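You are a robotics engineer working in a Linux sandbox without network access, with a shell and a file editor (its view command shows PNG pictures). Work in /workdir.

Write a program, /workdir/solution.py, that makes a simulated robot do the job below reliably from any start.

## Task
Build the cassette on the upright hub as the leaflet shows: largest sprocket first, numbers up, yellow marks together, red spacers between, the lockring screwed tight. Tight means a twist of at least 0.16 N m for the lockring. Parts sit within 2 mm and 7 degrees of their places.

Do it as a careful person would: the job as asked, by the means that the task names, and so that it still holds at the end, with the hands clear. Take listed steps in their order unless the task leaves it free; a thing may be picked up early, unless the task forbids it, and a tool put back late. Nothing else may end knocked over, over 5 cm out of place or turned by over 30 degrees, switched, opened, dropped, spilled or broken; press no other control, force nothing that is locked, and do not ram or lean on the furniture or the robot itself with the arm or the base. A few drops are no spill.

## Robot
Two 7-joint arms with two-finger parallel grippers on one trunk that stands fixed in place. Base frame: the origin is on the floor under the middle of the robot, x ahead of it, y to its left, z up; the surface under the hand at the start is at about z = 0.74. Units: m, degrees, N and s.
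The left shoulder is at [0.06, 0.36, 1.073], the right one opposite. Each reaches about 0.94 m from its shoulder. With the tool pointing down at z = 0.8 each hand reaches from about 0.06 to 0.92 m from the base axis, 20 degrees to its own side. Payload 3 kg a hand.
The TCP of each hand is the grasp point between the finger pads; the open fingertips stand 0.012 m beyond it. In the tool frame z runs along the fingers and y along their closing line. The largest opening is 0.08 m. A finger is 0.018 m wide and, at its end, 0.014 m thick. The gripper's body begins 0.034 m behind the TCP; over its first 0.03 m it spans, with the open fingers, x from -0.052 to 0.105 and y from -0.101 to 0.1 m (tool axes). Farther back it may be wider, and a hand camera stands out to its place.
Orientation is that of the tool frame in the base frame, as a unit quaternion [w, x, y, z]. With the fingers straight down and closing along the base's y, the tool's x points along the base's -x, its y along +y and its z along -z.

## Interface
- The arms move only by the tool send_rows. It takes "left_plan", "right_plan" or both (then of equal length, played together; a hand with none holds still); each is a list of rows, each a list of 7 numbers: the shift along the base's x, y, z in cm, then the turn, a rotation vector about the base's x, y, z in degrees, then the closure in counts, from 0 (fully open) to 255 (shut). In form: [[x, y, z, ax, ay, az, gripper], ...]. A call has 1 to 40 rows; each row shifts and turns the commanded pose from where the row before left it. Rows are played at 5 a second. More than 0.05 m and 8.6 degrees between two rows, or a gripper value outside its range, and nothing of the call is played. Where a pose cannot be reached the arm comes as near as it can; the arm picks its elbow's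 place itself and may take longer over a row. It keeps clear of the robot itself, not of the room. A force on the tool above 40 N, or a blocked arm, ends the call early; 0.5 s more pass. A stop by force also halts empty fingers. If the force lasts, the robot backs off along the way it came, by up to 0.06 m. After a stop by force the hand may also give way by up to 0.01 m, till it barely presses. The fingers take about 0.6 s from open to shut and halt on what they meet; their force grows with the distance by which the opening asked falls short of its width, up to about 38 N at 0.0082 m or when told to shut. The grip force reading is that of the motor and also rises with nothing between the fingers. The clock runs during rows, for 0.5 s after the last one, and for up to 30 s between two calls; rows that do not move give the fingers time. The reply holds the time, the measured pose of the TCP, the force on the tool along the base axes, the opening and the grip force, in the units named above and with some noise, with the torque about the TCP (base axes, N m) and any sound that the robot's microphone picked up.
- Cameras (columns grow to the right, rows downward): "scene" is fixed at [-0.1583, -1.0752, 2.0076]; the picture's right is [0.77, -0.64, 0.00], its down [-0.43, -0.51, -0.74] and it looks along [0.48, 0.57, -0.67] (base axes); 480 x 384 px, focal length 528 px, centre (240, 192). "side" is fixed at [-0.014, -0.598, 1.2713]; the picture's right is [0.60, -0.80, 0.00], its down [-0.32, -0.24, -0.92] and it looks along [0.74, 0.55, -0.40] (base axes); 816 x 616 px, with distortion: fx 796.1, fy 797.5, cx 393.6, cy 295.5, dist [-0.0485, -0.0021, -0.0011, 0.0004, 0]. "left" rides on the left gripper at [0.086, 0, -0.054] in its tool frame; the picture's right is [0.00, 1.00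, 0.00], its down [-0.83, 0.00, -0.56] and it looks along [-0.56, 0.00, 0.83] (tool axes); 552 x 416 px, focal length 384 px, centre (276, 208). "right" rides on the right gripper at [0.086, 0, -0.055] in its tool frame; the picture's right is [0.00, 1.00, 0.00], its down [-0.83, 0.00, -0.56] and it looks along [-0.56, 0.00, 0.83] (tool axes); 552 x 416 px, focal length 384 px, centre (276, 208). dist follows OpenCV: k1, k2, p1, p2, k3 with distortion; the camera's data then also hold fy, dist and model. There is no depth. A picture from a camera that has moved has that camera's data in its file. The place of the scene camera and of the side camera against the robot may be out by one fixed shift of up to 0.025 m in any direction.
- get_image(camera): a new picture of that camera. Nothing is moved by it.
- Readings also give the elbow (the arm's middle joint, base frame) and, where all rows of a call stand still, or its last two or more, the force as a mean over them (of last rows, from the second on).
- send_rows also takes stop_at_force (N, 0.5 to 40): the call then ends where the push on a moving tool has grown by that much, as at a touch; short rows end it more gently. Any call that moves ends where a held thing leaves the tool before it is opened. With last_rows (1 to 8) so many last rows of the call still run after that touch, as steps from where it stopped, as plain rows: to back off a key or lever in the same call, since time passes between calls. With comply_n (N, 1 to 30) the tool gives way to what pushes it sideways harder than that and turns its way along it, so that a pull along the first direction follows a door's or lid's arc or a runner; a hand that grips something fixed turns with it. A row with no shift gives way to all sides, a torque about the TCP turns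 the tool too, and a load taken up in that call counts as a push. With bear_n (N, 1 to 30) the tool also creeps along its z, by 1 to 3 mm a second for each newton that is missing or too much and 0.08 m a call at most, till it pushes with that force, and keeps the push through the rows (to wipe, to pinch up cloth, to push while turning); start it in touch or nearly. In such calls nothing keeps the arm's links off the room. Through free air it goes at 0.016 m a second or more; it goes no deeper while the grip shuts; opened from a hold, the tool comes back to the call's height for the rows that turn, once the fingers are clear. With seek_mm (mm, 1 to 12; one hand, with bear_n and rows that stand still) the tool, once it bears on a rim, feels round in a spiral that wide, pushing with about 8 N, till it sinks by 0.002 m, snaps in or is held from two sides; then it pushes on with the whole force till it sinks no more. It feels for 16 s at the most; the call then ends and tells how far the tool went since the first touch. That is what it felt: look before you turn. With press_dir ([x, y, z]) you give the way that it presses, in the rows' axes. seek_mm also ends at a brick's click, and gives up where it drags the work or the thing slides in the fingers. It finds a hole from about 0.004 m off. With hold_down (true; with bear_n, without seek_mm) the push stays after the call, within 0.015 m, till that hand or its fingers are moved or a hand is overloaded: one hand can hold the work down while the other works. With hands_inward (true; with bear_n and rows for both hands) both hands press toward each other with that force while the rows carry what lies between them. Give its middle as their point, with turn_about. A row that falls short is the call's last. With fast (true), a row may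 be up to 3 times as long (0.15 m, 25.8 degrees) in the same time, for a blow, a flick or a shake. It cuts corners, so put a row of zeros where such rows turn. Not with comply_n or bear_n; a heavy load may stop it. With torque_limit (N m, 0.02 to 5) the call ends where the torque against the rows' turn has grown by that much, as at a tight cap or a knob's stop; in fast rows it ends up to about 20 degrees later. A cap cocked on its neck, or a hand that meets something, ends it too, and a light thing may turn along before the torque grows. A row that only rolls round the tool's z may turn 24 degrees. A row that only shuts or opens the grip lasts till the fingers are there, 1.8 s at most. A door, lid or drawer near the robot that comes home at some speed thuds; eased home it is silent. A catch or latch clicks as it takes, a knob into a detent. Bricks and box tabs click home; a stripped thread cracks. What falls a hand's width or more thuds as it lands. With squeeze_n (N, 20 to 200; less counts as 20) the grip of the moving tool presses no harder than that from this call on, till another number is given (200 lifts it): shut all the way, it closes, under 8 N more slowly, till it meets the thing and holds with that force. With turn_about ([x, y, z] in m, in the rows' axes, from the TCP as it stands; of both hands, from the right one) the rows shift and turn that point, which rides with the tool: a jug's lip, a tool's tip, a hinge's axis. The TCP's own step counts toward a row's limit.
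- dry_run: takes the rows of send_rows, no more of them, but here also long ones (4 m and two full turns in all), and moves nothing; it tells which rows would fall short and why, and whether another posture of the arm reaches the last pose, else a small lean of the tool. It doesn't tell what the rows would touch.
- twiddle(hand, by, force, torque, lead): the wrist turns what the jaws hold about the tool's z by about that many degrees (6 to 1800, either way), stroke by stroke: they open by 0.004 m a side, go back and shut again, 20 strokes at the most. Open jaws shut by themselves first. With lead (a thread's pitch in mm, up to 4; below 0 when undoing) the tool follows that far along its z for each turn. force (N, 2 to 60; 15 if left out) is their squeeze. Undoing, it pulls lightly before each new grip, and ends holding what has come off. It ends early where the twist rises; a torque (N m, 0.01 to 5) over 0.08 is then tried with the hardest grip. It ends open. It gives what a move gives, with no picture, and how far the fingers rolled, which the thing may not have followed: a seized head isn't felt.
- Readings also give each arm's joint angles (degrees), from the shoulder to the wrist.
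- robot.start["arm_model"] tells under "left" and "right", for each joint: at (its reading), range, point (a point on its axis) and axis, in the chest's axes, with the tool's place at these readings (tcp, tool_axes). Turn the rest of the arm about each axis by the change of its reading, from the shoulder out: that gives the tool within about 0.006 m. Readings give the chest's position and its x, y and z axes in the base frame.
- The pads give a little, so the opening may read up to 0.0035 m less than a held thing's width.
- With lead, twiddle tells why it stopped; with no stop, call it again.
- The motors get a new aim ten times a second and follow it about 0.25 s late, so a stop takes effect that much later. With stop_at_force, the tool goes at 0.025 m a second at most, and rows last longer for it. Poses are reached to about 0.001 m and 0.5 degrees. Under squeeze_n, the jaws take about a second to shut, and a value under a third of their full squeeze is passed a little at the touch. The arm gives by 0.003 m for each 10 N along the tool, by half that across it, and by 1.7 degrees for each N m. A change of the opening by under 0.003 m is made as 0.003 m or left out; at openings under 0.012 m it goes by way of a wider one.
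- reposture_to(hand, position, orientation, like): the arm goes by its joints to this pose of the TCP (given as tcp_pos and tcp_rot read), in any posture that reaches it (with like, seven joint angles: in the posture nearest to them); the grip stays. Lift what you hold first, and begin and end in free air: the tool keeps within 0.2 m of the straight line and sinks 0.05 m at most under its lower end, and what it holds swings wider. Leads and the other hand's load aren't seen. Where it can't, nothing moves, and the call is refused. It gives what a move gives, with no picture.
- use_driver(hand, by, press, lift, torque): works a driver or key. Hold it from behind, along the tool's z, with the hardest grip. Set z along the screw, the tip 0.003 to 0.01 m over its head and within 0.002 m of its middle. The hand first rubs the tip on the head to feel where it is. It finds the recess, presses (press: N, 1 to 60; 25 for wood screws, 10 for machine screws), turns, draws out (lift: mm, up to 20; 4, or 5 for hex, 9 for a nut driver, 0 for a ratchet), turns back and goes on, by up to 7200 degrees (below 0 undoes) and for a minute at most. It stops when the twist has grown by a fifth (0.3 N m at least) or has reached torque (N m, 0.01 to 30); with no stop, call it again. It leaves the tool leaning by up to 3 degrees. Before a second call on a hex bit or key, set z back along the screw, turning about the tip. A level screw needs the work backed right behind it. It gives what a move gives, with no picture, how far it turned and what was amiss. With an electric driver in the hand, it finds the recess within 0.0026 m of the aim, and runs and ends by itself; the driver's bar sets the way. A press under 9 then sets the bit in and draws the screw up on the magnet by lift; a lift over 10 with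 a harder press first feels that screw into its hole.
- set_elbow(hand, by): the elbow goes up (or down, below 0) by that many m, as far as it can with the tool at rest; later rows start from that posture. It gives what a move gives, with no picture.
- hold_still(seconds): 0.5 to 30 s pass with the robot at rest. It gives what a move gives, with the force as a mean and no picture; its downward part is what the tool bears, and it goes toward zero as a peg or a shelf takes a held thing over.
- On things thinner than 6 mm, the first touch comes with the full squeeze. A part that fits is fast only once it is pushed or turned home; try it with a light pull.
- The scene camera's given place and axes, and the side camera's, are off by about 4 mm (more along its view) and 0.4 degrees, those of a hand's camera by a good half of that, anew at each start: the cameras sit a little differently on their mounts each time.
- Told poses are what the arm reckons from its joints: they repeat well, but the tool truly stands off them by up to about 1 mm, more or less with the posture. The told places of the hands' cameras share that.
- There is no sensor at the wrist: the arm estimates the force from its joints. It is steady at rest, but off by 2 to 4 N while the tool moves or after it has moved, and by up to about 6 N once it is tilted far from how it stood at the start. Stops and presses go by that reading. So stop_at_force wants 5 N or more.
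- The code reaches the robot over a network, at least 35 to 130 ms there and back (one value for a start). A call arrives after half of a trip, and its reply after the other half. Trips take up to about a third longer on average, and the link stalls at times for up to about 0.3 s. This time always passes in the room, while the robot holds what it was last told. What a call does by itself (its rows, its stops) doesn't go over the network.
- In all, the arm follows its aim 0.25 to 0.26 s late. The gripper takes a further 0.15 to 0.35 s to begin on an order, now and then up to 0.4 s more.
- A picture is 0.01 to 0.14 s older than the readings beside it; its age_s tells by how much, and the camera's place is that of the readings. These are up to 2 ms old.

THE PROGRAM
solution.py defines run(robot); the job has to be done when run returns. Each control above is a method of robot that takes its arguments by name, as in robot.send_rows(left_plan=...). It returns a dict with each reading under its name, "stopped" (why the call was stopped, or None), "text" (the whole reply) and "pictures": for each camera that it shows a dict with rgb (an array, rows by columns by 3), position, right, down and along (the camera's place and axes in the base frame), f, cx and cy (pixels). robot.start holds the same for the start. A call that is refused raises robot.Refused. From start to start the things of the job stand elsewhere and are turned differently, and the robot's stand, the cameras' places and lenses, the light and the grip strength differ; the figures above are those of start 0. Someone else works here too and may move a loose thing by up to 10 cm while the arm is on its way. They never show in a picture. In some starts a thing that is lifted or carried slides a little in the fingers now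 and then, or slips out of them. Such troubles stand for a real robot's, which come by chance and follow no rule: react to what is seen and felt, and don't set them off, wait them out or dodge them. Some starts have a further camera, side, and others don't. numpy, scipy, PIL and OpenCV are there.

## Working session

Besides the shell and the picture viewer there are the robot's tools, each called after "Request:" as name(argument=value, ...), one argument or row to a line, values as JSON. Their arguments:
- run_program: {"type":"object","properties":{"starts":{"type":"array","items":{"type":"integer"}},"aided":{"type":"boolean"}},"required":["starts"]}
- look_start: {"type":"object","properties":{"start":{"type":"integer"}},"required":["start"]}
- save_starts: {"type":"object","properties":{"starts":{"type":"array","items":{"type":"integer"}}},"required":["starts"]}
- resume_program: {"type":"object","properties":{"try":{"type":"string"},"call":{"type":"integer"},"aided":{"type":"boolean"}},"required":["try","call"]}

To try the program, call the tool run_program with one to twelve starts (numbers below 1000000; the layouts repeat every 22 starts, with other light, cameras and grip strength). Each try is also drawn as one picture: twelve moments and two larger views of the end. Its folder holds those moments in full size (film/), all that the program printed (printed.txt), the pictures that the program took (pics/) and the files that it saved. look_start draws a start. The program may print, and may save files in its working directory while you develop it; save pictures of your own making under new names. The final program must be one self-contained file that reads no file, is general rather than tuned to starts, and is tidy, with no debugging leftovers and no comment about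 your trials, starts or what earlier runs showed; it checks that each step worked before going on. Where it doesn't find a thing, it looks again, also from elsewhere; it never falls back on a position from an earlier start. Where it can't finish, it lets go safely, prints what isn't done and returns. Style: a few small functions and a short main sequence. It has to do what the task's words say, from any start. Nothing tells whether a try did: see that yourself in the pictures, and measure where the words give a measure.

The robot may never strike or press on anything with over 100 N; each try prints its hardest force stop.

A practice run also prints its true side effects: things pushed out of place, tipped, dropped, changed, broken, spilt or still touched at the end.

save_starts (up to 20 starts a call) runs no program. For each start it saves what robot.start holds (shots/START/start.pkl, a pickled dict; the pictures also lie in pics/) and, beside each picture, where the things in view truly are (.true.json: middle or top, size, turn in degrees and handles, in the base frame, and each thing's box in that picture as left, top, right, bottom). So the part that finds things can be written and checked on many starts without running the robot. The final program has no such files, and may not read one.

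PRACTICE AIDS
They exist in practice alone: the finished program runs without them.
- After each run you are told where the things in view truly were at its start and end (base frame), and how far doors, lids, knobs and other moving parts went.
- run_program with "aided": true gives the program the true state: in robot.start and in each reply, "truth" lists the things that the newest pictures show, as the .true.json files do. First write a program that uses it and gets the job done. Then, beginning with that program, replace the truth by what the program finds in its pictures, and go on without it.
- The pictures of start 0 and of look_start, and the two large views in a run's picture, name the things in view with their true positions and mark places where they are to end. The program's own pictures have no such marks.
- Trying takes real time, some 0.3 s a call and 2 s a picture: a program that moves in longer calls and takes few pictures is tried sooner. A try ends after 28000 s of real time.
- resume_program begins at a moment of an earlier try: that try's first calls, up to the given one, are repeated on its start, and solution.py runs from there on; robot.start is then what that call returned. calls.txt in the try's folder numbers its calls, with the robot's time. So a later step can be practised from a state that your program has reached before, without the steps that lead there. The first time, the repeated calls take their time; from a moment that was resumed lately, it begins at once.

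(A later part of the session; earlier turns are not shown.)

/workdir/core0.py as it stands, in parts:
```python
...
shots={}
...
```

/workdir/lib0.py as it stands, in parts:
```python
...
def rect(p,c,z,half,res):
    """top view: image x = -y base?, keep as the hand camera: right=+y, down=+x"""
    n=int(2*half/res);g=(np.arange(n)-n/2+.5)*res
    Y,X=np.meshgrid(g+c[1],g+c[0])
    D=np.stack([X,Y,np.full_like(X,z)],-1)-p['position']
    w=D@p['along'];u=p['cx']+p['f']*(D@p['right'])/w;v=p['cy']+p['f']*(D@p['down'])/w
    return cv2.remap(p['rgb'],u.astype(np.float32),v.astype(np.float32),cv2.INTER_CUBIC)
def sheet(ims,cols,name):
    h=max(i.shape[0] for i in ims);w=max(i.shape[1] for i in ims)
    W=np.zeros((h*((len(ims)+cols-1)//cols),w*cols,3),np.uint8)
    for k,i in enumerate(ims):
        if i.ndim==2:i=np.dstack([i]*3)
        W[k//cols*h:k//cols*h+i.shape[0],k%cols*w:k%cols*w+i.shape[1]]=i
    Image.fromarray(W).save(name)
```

View /workdir/v/a.png

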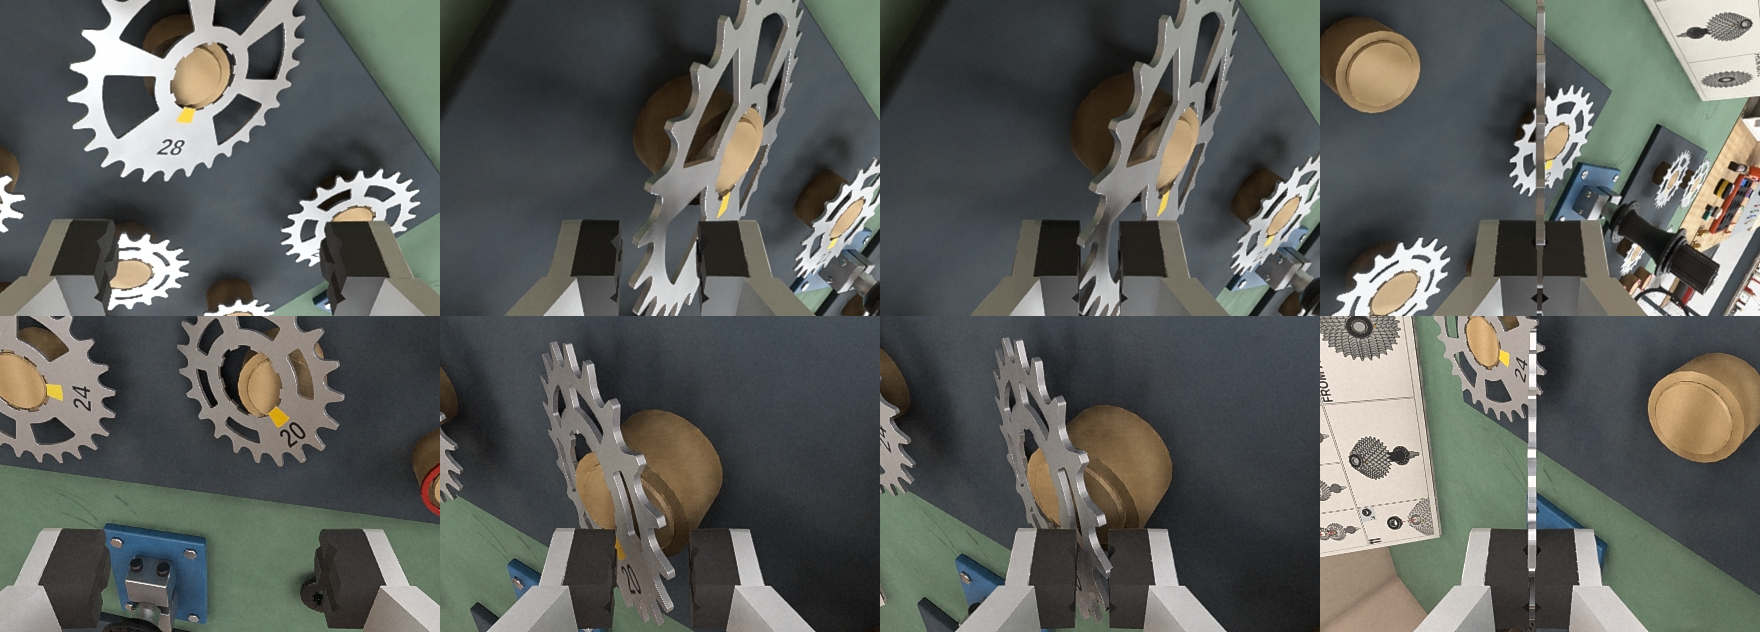

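```bash
cd /workdir; ls -la; cat core0.py; cat vis0.py; cat e5.py
```

```text
total 100
drwxr-xr-x  7 agent agent  4096 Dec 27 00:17 .
drwxr-xr-x 22 root  root   4096 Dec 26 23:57 ..
-rw-r--r--  1 agent agent  2001 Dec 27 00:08 cal0.py
-rw-r--r--  1 agent agent   196 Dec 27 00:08 cal_left0.pkl
-rw-r--r--  1 agent agent   196 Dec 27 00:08 cal_right0.pkl
-rw-r--r--  1 agent agent  3953 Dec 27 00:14 core0.py
-rw-r--r--  1 agent agent  1484 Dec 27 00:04 e1.py
-rw-r--r--  1 agent agent  1341 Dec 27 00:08 e2.py
-rw-r--r--  1 agent agent  1314 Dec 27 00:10 e3.py
-rw-r--r--  1 agent agent  1067 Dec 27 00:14 e4.py
-rw-r--r--  1 agent agent  2273 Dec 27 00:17 e5.py
-rw-r--r--  1 agent agent   733 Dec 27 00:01 hubs.py
-rw-r--r--  1 agent agent  1261 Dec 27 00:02 lib0.py
drwxr-xr-x  2 agent agent  4096 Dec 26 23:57 pics
drwxr-xr-x  9 agent agent  4096 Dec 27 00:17 runs
-rw-r--r--  1 agent agent  3787 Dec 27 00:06 shapefit.py
drwxr-xr-x 22 agent agent  4096 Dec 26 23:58 shots
-rw-r--r--  1 agent agent 10399 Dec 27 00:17 solution.py
drwxr-xr-x  3 agent agent  4096 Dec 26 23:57 start0
-rw-r--r--  1 agent agent   806 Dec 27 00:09 t1.py
drwxr-xr-x  2 agent agent  4096 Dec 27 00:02 v
-rw-r--r--  1 agent agent  4173 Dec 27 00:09 vis0.py
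import numpy as np, pickle, time
from scipy.spatial.transform import Rotation as Rot
np.set_printoptions(suppress=True,linewidth=160)
def U(a): return np.array([np.cos(np.radians(a)),np.sin(np.radians(a)),0.])
Z=np.array([0,0,1.])
def ori(psi,tau):
    t=np.radians(tau);x=np.sin(t)*Z+np.cos(t)*U(psi);z=-np.cos(t)*Z+np.sin(t)*U(psi)
    return Rot.from_matrix(np.column_stack([x,np.cross(z,x),z]))
def counts(w): return float(np.clip(255*(1-w/0.08),0,255))
shots={}
class Arm:
    def __init__(s,robot,side):
        s.r=robot;s.side=side;s.last=robot.start;s.grip=0;s.cmd=s.pose()
    def pose(s):
        q=s.last[s.side+'_tcp_rot']
        return np.array(s.last[s.side+'_tcp_pos']),Rot.from_quat([q[1],q[2],q[3],q[0]])
    def send(s,rows,**kw):
        s.last=s.r.send_rows(**{s.side+'_plan':[[float(x) for x in r] for r in rows]},**kw)
        return s.last
    def info(s):
        l=s.last;k=s.side
        return f"F {l[k+'_wrist_force']} T {l[k+'_ft_torque']} w {l[k+'_gripper_width']} ff {l[k+'_finger_force']} {l['stopped'] or ''}"
    def go(s,p,R=None,grip=None,step=0.04,rest=1,say=True,**kw):
        q,Q=s.cmd
        R=Q if R is None else R
        if grip is not None:s.grip=grip
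        p=np.array(p,float)
        d=p-q;w=(R*Q.inv()).as_rotvec(degrees=True)
        n=int(max(1,np.ceil(np.linalg.norm(d)/step),np.ceil(np.linalg.norm(w)/8)))
        s.send([[*(d*100/n),*(w/n),s.grip]]*n+[[0,0,0,0,0,0,s.grip]]*rest,**kw)
        q,Q=s.pose()
        s.cmd=(p,R)
        if s.last['stopped'] or np.linalg.norm(q-p)>0.01:
            s.cmd=(q,Q);print(s.last['text'].split('clock')[0][:300],'|',s.last['text'].split('chest axes')[1][60:400])
        if say:print(s.side,'go',p.round(4),'err',((q-p)*1000).round(1),(Q*R.inv()).as_rotvec(degrees=True).round(2),s.info())
        return s.last
    def jaw(s,w,n=5,**kw):
        s.grip=counts(w);s.send([[0,0,0,0,0,0,s.grip]]*n,**kw);print(s.side,'jaw',w,s.info())
    def flip(s,p):
        s.go(p,ori(90 if s.side=='left' else 270,0),say=False);s.go(p,ori(0,10),say=False)
    def snap(s,name,cam=None):
        cam=cam or s.side
        r=s.r.get_image(camera=cam)
        shots[name]=dict(r['pictures'][cam],tcp=s.pose()[0],R=s.pose()[1].as_matrix(),truth=r.get('truth'),width=s.last[s.side+'_gripper_width'])
        return r
def save(): pickle.dump(shots,open('shots.pkl','wb'))
def spr(truth,n):
    for t in truth:
        if 'sprocket' in t['name'] and abs(t['size'][0]-(0.007+0.004*n))<0.002: return t

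MOUNT0={'left':np.r_[np.array([-1.2,-0.59,1.11])/1000,np.radians([-0.03,0.05,-0.2])],'right':np.r_[np.array([0.77,1.94,2.44])/1000,np.radians([0.06,0.07,0.04])]}
POS0={28:(.845,.318,-73),26:(.816,-.369,-97),24:(.817,-.209,-99),22:(.832,.158,-73),20:(.686,-.218,-122),18:(.714,.25,-109),16:(.691,-.358,-122),14:(.706,.138,-126),12:(.722,.355,-93)}
def view(arm,target,dist,psi,tau):
    R=ori(psi,tau)
    along=R.apply([-0.5614,0,0.8275]);cam=np.array(target)-along*dist
    return arm.go(cam-R.apply([0.086,0,-0.054]),R,say=False)
def meas(arm,n,pose,name,reaches=(10,8,6,5,4,3,2,2,1.5,1.5)):
    r=arm.snap(name);v=View(shots[name],MOUNT0[arm.side])
    p,q=fit(v,sprocket_outline(n),pose,[.01,.01,.003,.05,.05,.1],reaches,bias=.1)
    t=spr(r['truth'],n) if r.get('truth') else None
    print('   ',name,show(p),round(q,2),t and (t['centre'],t['yaw'],t['tilt']))
    return p
def locate(arm,n,tau=5):
    x,y,a=POS0[n];p=(np.array([x,y,.776]),turn_z(a-90))
    view(arm,p[0],.15,0,tau)
    return meas(arm,n,p,f'{n}loc')
def yaw(p): return p[1].as_euler('zxy',degrees=True)[0]
def pinch_ori(A,phi,s):
    f=np.radians(phi);z=np.cos(f)*U(A)-np.sin(f)*Z;y=s*(np.sin(f)*U(A)+np.cos(f)*Z)
    return Rot.from_matrix(np.column_stack([np.cross(y,z),y,z]))
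def tr(arm,n,name,side=False):
    r=arm.snap(name);t=spr(r['truth'],n)
    if side or t is None:
        r=arm.snap(name+'s','side');t=t or spr(r['truth'],n)
    print('   ',name,t and (t['centre'],t['yaw'],t['tilt']))
import cv2
from scipy.ndimage import map_coordinates
def turn_z(a): return Rot.from_euler('z',a,degrees=True)
class View:
    def __init__(self,pic,mount):
        self.told=np.array(pic['position'],float),Rot.from_matrix(np.column_stack([pic['right'],pic['down'],pic['along']]))
        self.f=pic['f'];self.mid=np.array([pic['cx'],pic['cy']])-0.5
        self.rgb=np.asarray(pic['rgb'],np.float32)
        self.grey=cv2.GaussianBlur(self.rgb.mean(2),(0,0),0.6)
        self.set_mount(mount)
    def set_mount(self,mount):
        at,R=self.told
        self.at=at+R.apply(mount[:3]);self.axes=(R*Rot.from_rotvec(mount[3:6])).as_matrix()
    def project(self,X):
        c=(X-self.at)@self.axes
        return self.mid+self.f*c[...,:2]/np.maximum(c[...,2:],1e-3)
    def slope(self,X,n):
        c=(X-self.at)@self.axes
        return (self.f/c[:,2:]*np.c_[n,-np.sum(n*c[:,:2],1)/c[:,2]])@self.axes.T
def pitch_radius(n): return 0.00635/np.sin(np.pi/n)
def sprocket_outline(n):
    rp=pitch_radius(n);tip=rp+0.0033;b=np.radians(66)
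    a=np.radians([10,30,50]);run=np.array([0.5,1.7,2.9,4.1])*1e-3
    p=np.vstack([np.c_[rp-0.004*np.cos(a),0.004*np.sin(a),0*a],
        np.array([rp-0.004*np.cos(b),0.004*np.sin(b),0])+np.outer(run,[np.sin(b),np.cos(b),0]),tip*U(180/n-0.3/tip*0.057)])
    q=np.vstack([np.c_[np.cos(a),-np.sin(a),0*a],np.tile([np.cos(b),-np.sin(b),0],(4,1)),U(180/n)])
    p,q=np.vstack([p,p*[1,-1,1]]),np.vstack([q,q*[1,-1,1]])
    P=[turn_z(90+360*k/n).apply(p) for k in range(n)];Q=[turn_z(90+360*k/n).apply(q) for k in range(n)]
    def arc(r,a0,a1,m,s):
        u=np.array([U(a) for a in np.linspace(a0,a1,m)]);P.append(r*u);Q.append(s*u)
    if n>=20:
        out=rp-(0.0097 if n>20 else 0.0087)
        for c in range(60,360,60):
            arc(0.0245,c-16,c+16,8,1);arc(out,c-17,c+17,10,-1)
            for s in (-1,1):
                P.append(np.outer(np.linspace(0.0265,out-0.002,4),U(c+s*20.85)));Q.append(np.tile(U(c+s*20.85-s*90),(4,1)))
    return np.vstack(P),np.vstack(Q)
def find_edges(view,pts,nrm,pose,reach):
    at,R=pose;X=at+R.apply(pts);N=R.apply(nrm);uv=view.project(X)
    t=view.project(X+1e-4*np.cross(R.apply(Z),N))-uv
    n=np.c_[-t[:,1],t[:,0]]/np.linalg.norm(t,axis=1,keepdims=True)
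    n*=np.sign(np.sum(n*(view.project(X+1e-4*N)-uv),1))[:,None]
    s=np.arange(-reach-1,reach+1.01,0.25);S=uv[:,None]+n[:,None]*s[:,None]
    I=map_coordinates(view.grey,[S[...,1],S[...,0]],order=1,mode='nearest');G=I[:,:-4]-I[:,4:]
    k=G[:,2:-2].argmax(1)+2;i=np.arange(len(k));a,b,c=G[i,k-2],G[i,k],G[i,k+2]
    off=s[k+2]+0.5*np.clip(0.5*(a-c)/(a-2*b+c-1e-9),-1,1)
    V=view.at-X
    h,w=view.grey.shape
    seen=(np.sum(V*N,1)<0.05*np.linalg.norm(V,axis=1))&(uv.min(1)>4)&(uv[:,0]<w-5)&(uv[:,1]<h-5)
    ok=seen&(b>5)
    return X[ok],n[ok],off[ok],seen.sum()
def fit(view,model,pose,sigma,reaches=(6,5,4,3,2,2,1.5,1.5),bias=0.):
    pts,nrm=model;at,R=pose;moved=np.zeros(6);sigma=np.array(sigma,float)
    for reach in reaches:
        X,n,off,seen=find_edges(view,pts,nrm,(at,R),reach);off=off-bias
        g=view.slope(X,n);J=np.c_[g,np.cross(X-at,g)];d=np.zeros(6);scale=0.2*reach
        for _ in range(4):
            w=1/(1+((off-J@d)/scale)**2)/scale**2
            d=np.linalg.solve(J.T@(J*w[:,None])+np.diag(sigma**-2),J.T@(w*off)-moved/sigma**2)
        moved+=d;at=at+d[:3];R=Rot.from_rotvec(d[3:])*R
    return (at,R),np.sum(abs(off-J@d)<0.5)/max(seen,1)
def calibrate(views,model,poses,pose):
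    pts,nrm=model;obs=[]
    for v,p in zip(views,poses):
        X,n,off,_=find_edges(v,pts,nrm,p,1.5)
        obs.append((p[1].inv().apply(X-p[0]),n,np.sum(v.project(X)*n,1)+off))
    def res(x):
        out=[]
        for v,(L,n,e) in zip(views,obs):
            v.set_mount(x[:6]);X=pose[0]+x[6:9]+(turn_z(np.degrees(x[9]))*pose[1]).apply(L)
            out.append(np.sum(v.project(X)*n,1)+x[10]-e)
        return np.concatenate(out)
    from scipy.optimize import least_squares
    o=least_squares(res,np.zeros(11),loss='soft_l1',f_scale=.3,x_scale=[1e-3]*3+[1e-2]*3+[1e-3]*3+[1e-2,1])
    return o.x,np.median(abs(res(o.x)))
def show(p): return f"{(p[0]*1000).round(2)} {p[1].as_euler('zxy',degrees=True).round(2)}"
def lean(arm,n,A,cam):
    print('=== lean',n,A)
    p=locate(arm,n,5);c=np.r_[p[0][:2],.774];Rr=pitch_radius(n)+.0024
    R=pinch_ori(A,72,cam);y=R.apply([0,cam,0]);z=R.apply([0,0,1]);w=.055
    q=c-U(A)*Rr+y*w/2-z*.001
    arm.go(arm.cmd[0]+Z*.05,say=False)
    arm.go(q-U(A)*.004+Z*.05,R,grip=counts(w),say=False);arm.go(q-U(A)*.004,step=.01);tr(arm,n,f'{n}a')
    for k,(f,u) in enumerate([(.001,0),(.003,.006),(.008,.010),(.014,.013),(.02,.016)]):
        arm.go(q+U(A)*f+Z*u,step=.002);tr(arm,n,f'{n}l{k}')
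    arm.go(q+U(A)*.01+Z*.02,step=.004,say=False)
    arm.go(q+U(A)*.03+Z*.09+R.apply([0,0,0]),pinch_ori(A,80,cam),step=.01,say=False)
    best=None
    r=arm.snap(f'{n}lean');v=View(shots[f'{n}lean'],MOUNT0[arm.side]);t=spr(r['truth'],n);print(t)
    g=(np.array(t['centre'])+Z*.001,Rot.from_rotvec(U(A+90)*np.radians(t['tilt']))*turn_z(t['yaw']-90))
    p,ql=fit(v,sprocket_outline(n),g,[.01,.01,.005,.1,.1,.1],(10,8,6,5,4,3,2,2,1.5,1.5),bias=.1);print('lean',show(p),ql)
    return p
def pinch(arm,n,p,cam,phi,s0):
    nz=p[1].apply(Z);th=np.degrees(np.arccos(nz[2]));A=np.degrees(np.arctan2(nz[1],nz[0]));Rr=pitch_radius(n)+.0024
    up=-np.cos(np.radians(th))*U(A)+np.sin(np.radians(th))*Z
    rim=p[0]-nz*.002+up*Rr;foot=p[0]-nz*.002-up*Rr;print('th',th,'A',A,'rim',rim,'foot',foot)
    def pose(th,phi):
        al=np.radians(phi-th);w=s0*np.tan(al)+.002/np.cos(al)
        t=np.radians(th);rim=foot+2*Rr*(-np.cos(t)*U(A)+np.sin(t)*Z)
        R=pinch_ori(A,phi,cam);y=R.apply([0,cam,0]);z=R.apply([0,0,1])
        return rim+y*w/2+z*(s0-.012),R,w
    q,R,w=pose(th,phi);z=R.apply([0,0,1]);print('w',w,'corner',q[2]+.034*np.sin(np.radians(phi))-.101*np.cos(np.radians(phi)))
    arm.go(q-z*.04,R,grip=counts(w+.008),say=False);arm.go(q-z*.02,rest=2);arm.go(q,step=.004);tr(arm,n,f'{n}pa')
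    arm.jaw(0,n=8,squeeze_n=20);tr(arm,n,f'{n}pb')
    for k,(t,f) in enumerate([(th+5,phi-3),(th+10,phi-8),(45,45)]):
        q,R,w=pose(t,f);arm.go(q,R,step=.003);tr(arm,n,f'{n}p{"cde"[k]}')
    arm.go(q+Z*.06,step=.01,squeeze_n=200);tr(arm,n,f'{n}pg')
def run(robot):
    L,Rr=Arm(robot,'left'),Arm(robot,'right')
    L.flip([0.6,0.3,1.0]);Rr.flip([0.6,-0.3,1.0])
    pinch(L,28,lean(L,28,-45,1),1,56,.014)
    pinch(Rr,20,lean(Rr,20,0,-1),-1,60,.014)
    save()
```

```bash
cd /workdir; cat lib0.py; cat hubs.py; ls runs runs/008* runs/005* runs/005*/pics shots/0 shots/0/pics
```

```text
import numpy as np, pickle
from scipy.spatial.transform import Rotation as Rot
def ray(p,u,v):
    d=np.array(p['along'])+np.array(p['right'])*(u-p['cx'])/p['f']+np.array(p['down'])*(v-p['cy'])/p['f']
    return np.array(p['position']),d/np.linalg.norm(d)
def tri(rays):
    A=np.zeros((3,3));b=np.zeros(3)
    for o,d in rays:
        M=np.eye(3)-np.outer(d,d);A+=M;b+=M@o
    return np.linalg.solve(A,b)
def onz(p,u,v,z):
    o,d=ray(p,u,v);return o+d*(z-o[2])/d[2]
import cv2
from PIL import Image
def rect(p,c,z,half,res):
    """top view: image x = -y base?, keep as the hand camera: right=+y, down=+x"""
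    n=int(2*half/res);g=(np.arange(n)-n/2+.5)*res
    Y,X=np.meshgrid(g+c[1],g+c[0])
    D=np.stack([X,Y,np.full_like(X,z)],-1)-p['position']
    w=D@p['along'];u=p['cx']+p['f']*(D@p['right'])/w;v=p['cy']+p['f']*(D@p['down'])/w
    return cv2.remap(p['rgb'],u.astype(np.float32),v.astype(np.float32),cv2.INTER_CUBIC)
def sheet(ims,cols,name):
    h=max(i.shape[0] for i in ims);w=max(i.shape[1] for i in ims)
    W=np.zeros((h*((len(ims)+cols-1)//cols),w*cols,3),np.uint8)
    for k,i in enumerate(ims):
        if i.ndim==2:i=np.dstack([i]*3)
        W[k//cols*h:k//cols*h+i.shape[0],k%cols*w:k%cols*w+i.shape[1]]=i
    Image.fromarray(W).save(name)
from lib0 import *
import cv2,json
for i in range(20):
    s=pickle.load(open(f'shots/{i}/start.pkl','rb'));P=s['pictures']
    out=[]
    for c in ('left','right'):
        p=P[c];im=p['rgb'].astype(float)
        m=(im[...,2]>im[...,0]*1.6)&(im[...,2]>im[...,1]*1.1)&(im[...,2]>90)
        m=cv2.morphologyEx(m.astype(np.uint8),cv2.MORPH_OPEN,np.ones((3,3)))
        v,u=np.nonzero(m)
        if len(u)<300 or u.min()<2 or u.max()>549: continue
        pts=np.array([onz(p,a,b,0.746)[:2] for a,b in zip(u,v)],np.float32)
        (cx,cy),(w,h),a=cv2.minAreaRect(pts)
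        out.append((c,round(cx,3),round(cy,3),round(w,3),round(h,3),round(a,1), round(np.hypot(cx-.06,cy-.36),3),round(np.hypot(cx-.06,cy+.36),3)))
    print(i,out)
runs:
002_start0
003_start0
004_start0
005_start0
006_start0
007_start0
008_start0

runs/005_start0:
calls.txt
film
film.png
pics
printed.txt
shots.pkl
solution.py

runs/005_start0/pics:
000_left.json
000_left.png
000_right.json
000_right.png
000_scene.json
000_scene.png
000_side.json
000_side.png
002_left.json
002_left.png
004_left.json
004_left.png
007_left.json
007_left.png
009_left.json
009_left.png
011_left.json
011_left.png
014_left.json
014_left.png
016_left.json
016_left.png
018_left.json
018_left.png
021_left.json
021_left.png
023_left.json
023_left.png
027_left.json
027_left.png
029_left.json
029_left.png
031_left.json
031_left.png
034_left.json
034_left.png
038_right.json
038_right.png
040_right.json
040_right.png
042_right.json
042_right.png
045_right.json
045_right.png
047_right.json
047_right.png
049_right.json
049_right.png
052_right.json
052_right.png
054_right.json
054_right.png
056_right.json
056_right.png
059_right.json
059_right.png
062_right.json
062_right.png
064_right.json
064_right.png
067_right.json
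067_right.png
069_right.json
069_right.png

runs/008_start0:
calls.txt
film
film.png
pics
printed.txt
shots.pkl
solution.py

shots/0:
pics
start.pkl

shots/0/pics:
000_left.json
000_left.png
000_left.true.json
000_right.json
000_right.png
000_right.true.json
000_scene.json
000_scene.png
000_scene.true.json
000_side.json
000_side.png
000_side.true.json
```

View /workdir/start0/pics/000_side.png

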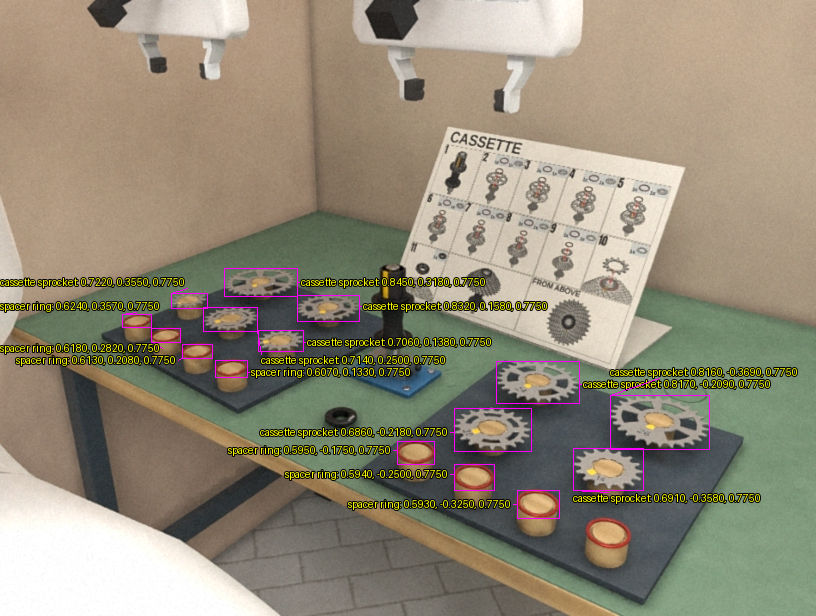

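```bash
cd /workdir; cat > t2.py <<'E'
from lib0 import *
import pickle
s=pickle.load(open('runs/005_start0/shots.pkl','rb'));print(list(s))
s3=pickle.load(open('runs/003_start0/shots.pkl','rb'));print(list(s3))
sheet([s[k]['rgb'] for k in s if 'hub' in k][:6],3,'v/a.png')
sheet([s3[k]['rgb'] for k in s3 if 'hub' in k or 'lock' in k][:9],3,'v/b.png')
for k in s:
    if 'hub' in k: print(k,s[k]['tcp'],s[k]['position'])
for k in s3:
    print(k,s3[k]['tcp'],s3[k]['position'])
E
python t2.py
```

```text
['left0', 'left1', 'left2', 'left3', 'left4', 'left5', 'left6', 'left7', 'left8', 'left9', 'lefthub0', 'lefthub1', 'lefthub2', 'lefthub3', 'right0', 'right1', 'right2', 'right3', 'right4', 'right5', 'right6', 'right7', 'right8', 'right9', 'righthub0', 'righthub1', 'righthub2', 'righthub3']
['s28', 's22', 's14', 's18', 's12', 'ssp', 'spside', 's26', 's24', 's20', 's16', 'hub0', 'hub1', 'hub2', 'hub3', 'hub4', 'hubside', 'lock0', 'lock1', 'f0', 'f1', 'f2', 'f3', 'f4', 'f5', 'f6']Traceback (most recent call last):
  File "/workdir/t2.py", line 6, in <module>
    sheet([s3[k]['rgb'] for k in s3 if 'hub' in k or 'lock' in k][:9],3,'v/b.png')
           ~~~~~^^^^^^^
KeyError: 'rgb'
```

```bash
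cd /workdir; cat > t2.py <<'E'
from lib0 import *
import pickle
s=pickle.load(open('runs/005_start0/shots.pkl','rb'))
s3=pickle.load(open('runs/003_start0/shots.pkl','rb'));print(s3['hub0'].keys() )
for k in s:
    if 'hub' in k: print(k,s[k]['tcp'],s[k]['position'])
E
python t2.py; cat e2.py; cat e3.py
```

```text
dict_keys(['stopped', 'text', 'taken', 'pictures'])
lefthub0 [ 0.7431 -0.0137  0.9496] [ 0.8162 -0.014   1.022 ]
lefthub1 [ 0.7326 -0.0138  0.9437] [ 0.7879 -0.0145  1.0301]
lefthub2 [ 0.745  -0.0358  0.9453] [0.7897 0.0073 1.0266]
lefthub3 [ 0.7555 -0.0096  0.9784] [ 0.8243 -0.0345  1.0505]
righthub0 [ 0.7436 -0.0145  0.9495] [ 0.8162 -0.0132  1.0211]
righthub1 [ 0.7326 -0.0137  0.9427] [ 0.7873 -0.0129  1.0283]
righthub2 [0.7445 0.0076 0.946 ] [ 0.7885 -0.0353  1.0264]
righthub3 [ 0.7561 -0.0184  0.9773] [0.8242 0.007  1.0488]
def view(arm,target,dist,psi,tau):
    R=ori(psi,tau)
    along=R.apply([-0.5614,0,0.8275]);cam=np.array(target)-along*dist
    return arm.go(cam-R.apply([0.086,0,-0.054]),R,say=False)
def run(robot):
    L,Rr=Arm(robot,'left'),Arm(robot,'right')
    for arm,c,sg in ((L,[.714,.25,.776],1),(Rr,[.686,-.218,.776],-1)):
        for i,(psi,tau,d) in enumerate([(180,-10,.16),(180,25,.14),(135,10,.2),(90,-10,.14),(90,25,.16),(45,10,.13),(0,-10,.16),(0,30,.14),(0,12,.22),(-15,12,.13)]):
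            view(arm,c,d,psi*sg,tau);arm.snap(f'{arm.side}{i}')
        for j,(psi,tau,d) in enumerate([(0,12,.13),(0,25,.13),(45,20,.13),(-20,12,.16)]):
            arm.go([.68,sg*.15,1.0],say=False) if j==0 else None
            view(arm,[.767,-.014,.9],d,psi*sg,tau);arm.snap(f'{arm.side}hub{j}')
        arm.go([.6,sg*.3,1.0],say=False)
    Rr.go([.72,-.014,.95],ori(0,12))
    p0,R0=Rr.pose();tot=np.zeros(6)
    for st in [(0,0,0,0,0,0)]*2+[(.2,0,0,0,0,0)]*5+[(-.2,0,0,0,0,0)]*5+[(0,.3,0,0,0,0)]*4+[(0,-.3,0,0,0,0)]*4+[(0,0,-1,0,0,0)]*6+[(0,0,-5,0,0,0)]*3+[(0,0,0,0,0,.3)]*3+[(0,0,0,0,0,-.3)]*3:
        tot+=st
        Rr.send([[st[0]/10,st[1]/10,st[2]/10,*st[3:],0],[0]*7])
        p,R=Rr.pose();print(tot.round(1),'err',((p-p0)*1000-tot[:3]).round(1),((R*R0.inv()).as_rotvec(degrees=True)-tot[3:]).round(2),Rr.last['right_wrist_force'])
    save()
def windows(arm,n,off):
    print('=== windows',n)
    p=locate(arm,n,0);psi=yaw(p)+180+off;R=ori(psi,0)
    top=np.r_[p[0][:2],.776+.012]
    arm.go(top+Z*.02,R,grip=counts(.052));arm.go(top+Z*.003,rest=3);meas(arm,n,p,f'{n}a')
    arm.go(top-Z*.006,step=.002,stop_at_force=6);p=meas(arm,n,p,f'{n}b')
    if not arm.last['stopped']:
        arm.jaw(0,n=8);p=meas(arm,n,p,f'{n}c')
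        arm.go(top+Z*.014,step=.004);p=meas(arm,n,(p[0]+Z*.02,p[1]),f'{n}d')
        arm.go(top-Z*.0055,step=.004);arm.jaw(.052)
    arm.go(top+Z*.06,step=.01)
def gap(arm,n):
    print('=== gap',n)
    p=locate(arm,n);rp=pitch_radius(n)
    a=min([yaw(p)+90+360*k/n for k in range(-n,n)],key=lambda a:abs((a-135+180)%360-180))
    psi=a+45-180;R=ori(psi,0)
    corner=p[0]+U(a)*(rp-0.001);corner[2]=.776
    w=2*abs((corner-p[0])@U(psi+90))
    tcp=corner-U(psi)*.009-U(psi+90)*w/2+Z*.012
    print(a,psi,w)
    arm.go(tcp+Z*.02,R,grip=counts(w));arm.go(tcp+Z*.002,rest=3);meas(arm,n,p,f'{n}a')
    for k,dz in enumerate((0,-.0015,-.003,-.005)):
        arm.go(tcp+Z*dz,step=.001);p=meas(arm,n,p,f'{n}{"bcde"[k]}')
    arm.go(tcp+Z*.06,step=.01)
def run(robot):
    L,Rr=Arm(robot,'left'),Arm(robot,'right')
    L.flip([0.6,0.3,1.0]);Rr.flip([0.6,-0.3,1.0])
    windows(L,28,30-360)
    gap(Rr,24)
    windows(Rr,26,-30)
    save()
```

View /workdir/v/a.png

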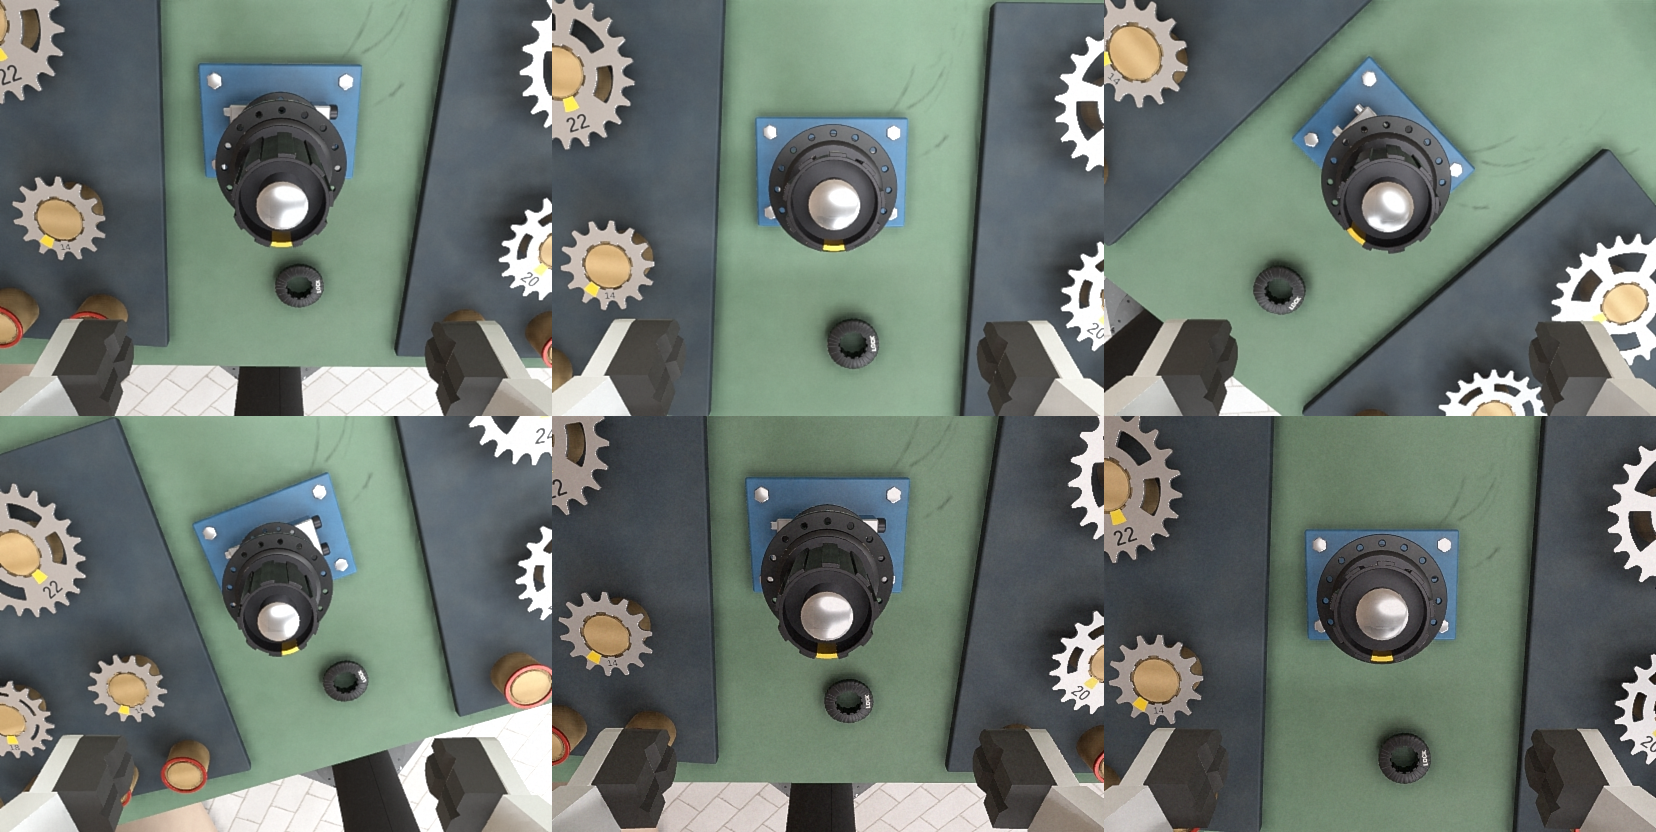

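```bash
cd /workdir; cat > t2.py <<'E'
from lib0 import *
import pickle
s=pickle.load(open('runs/005_start0/shots.pkl','rb'))
s3=pickle.load(open('runs/003_start0/shots.pkl','rb'))
def gam(i): return (255*(np.clip(i/255.*2.2,0,1))**0.7).astype(np.uint8)
ims=[gam(rect(s[k],[.767,-.014],.899,.026,.0001)) for k in s if 'hub' in k][:6]
sheet(ims,3,'v/a.png')
ims=[list(s3[k]['pictures'].values())[0]['rgb'] for k in s3 if 'hub' in k or 'lock' in k]
sheet([gam(i[:416,:552]) for i in ims],3,'v/b.png')
E
python t2.py
```

```text
Traceback (most recent call last):
  File "/workdir/t2.py", line 8, in <module>
    ims=[list(s3[k]['pictures'].values())[0]['rgb'] for k in s3 if 'hub' in k or 'lock' in k]
         ~~~~~~~~~~~~~~~~~~~~~~~~~~~~~~~~~~~^^^^^^^
IndexError: only integers, slices (`:`), ellipsis (`...`), numpy.newaxis (`None`) and integer or boolean arrays are valid indices
```

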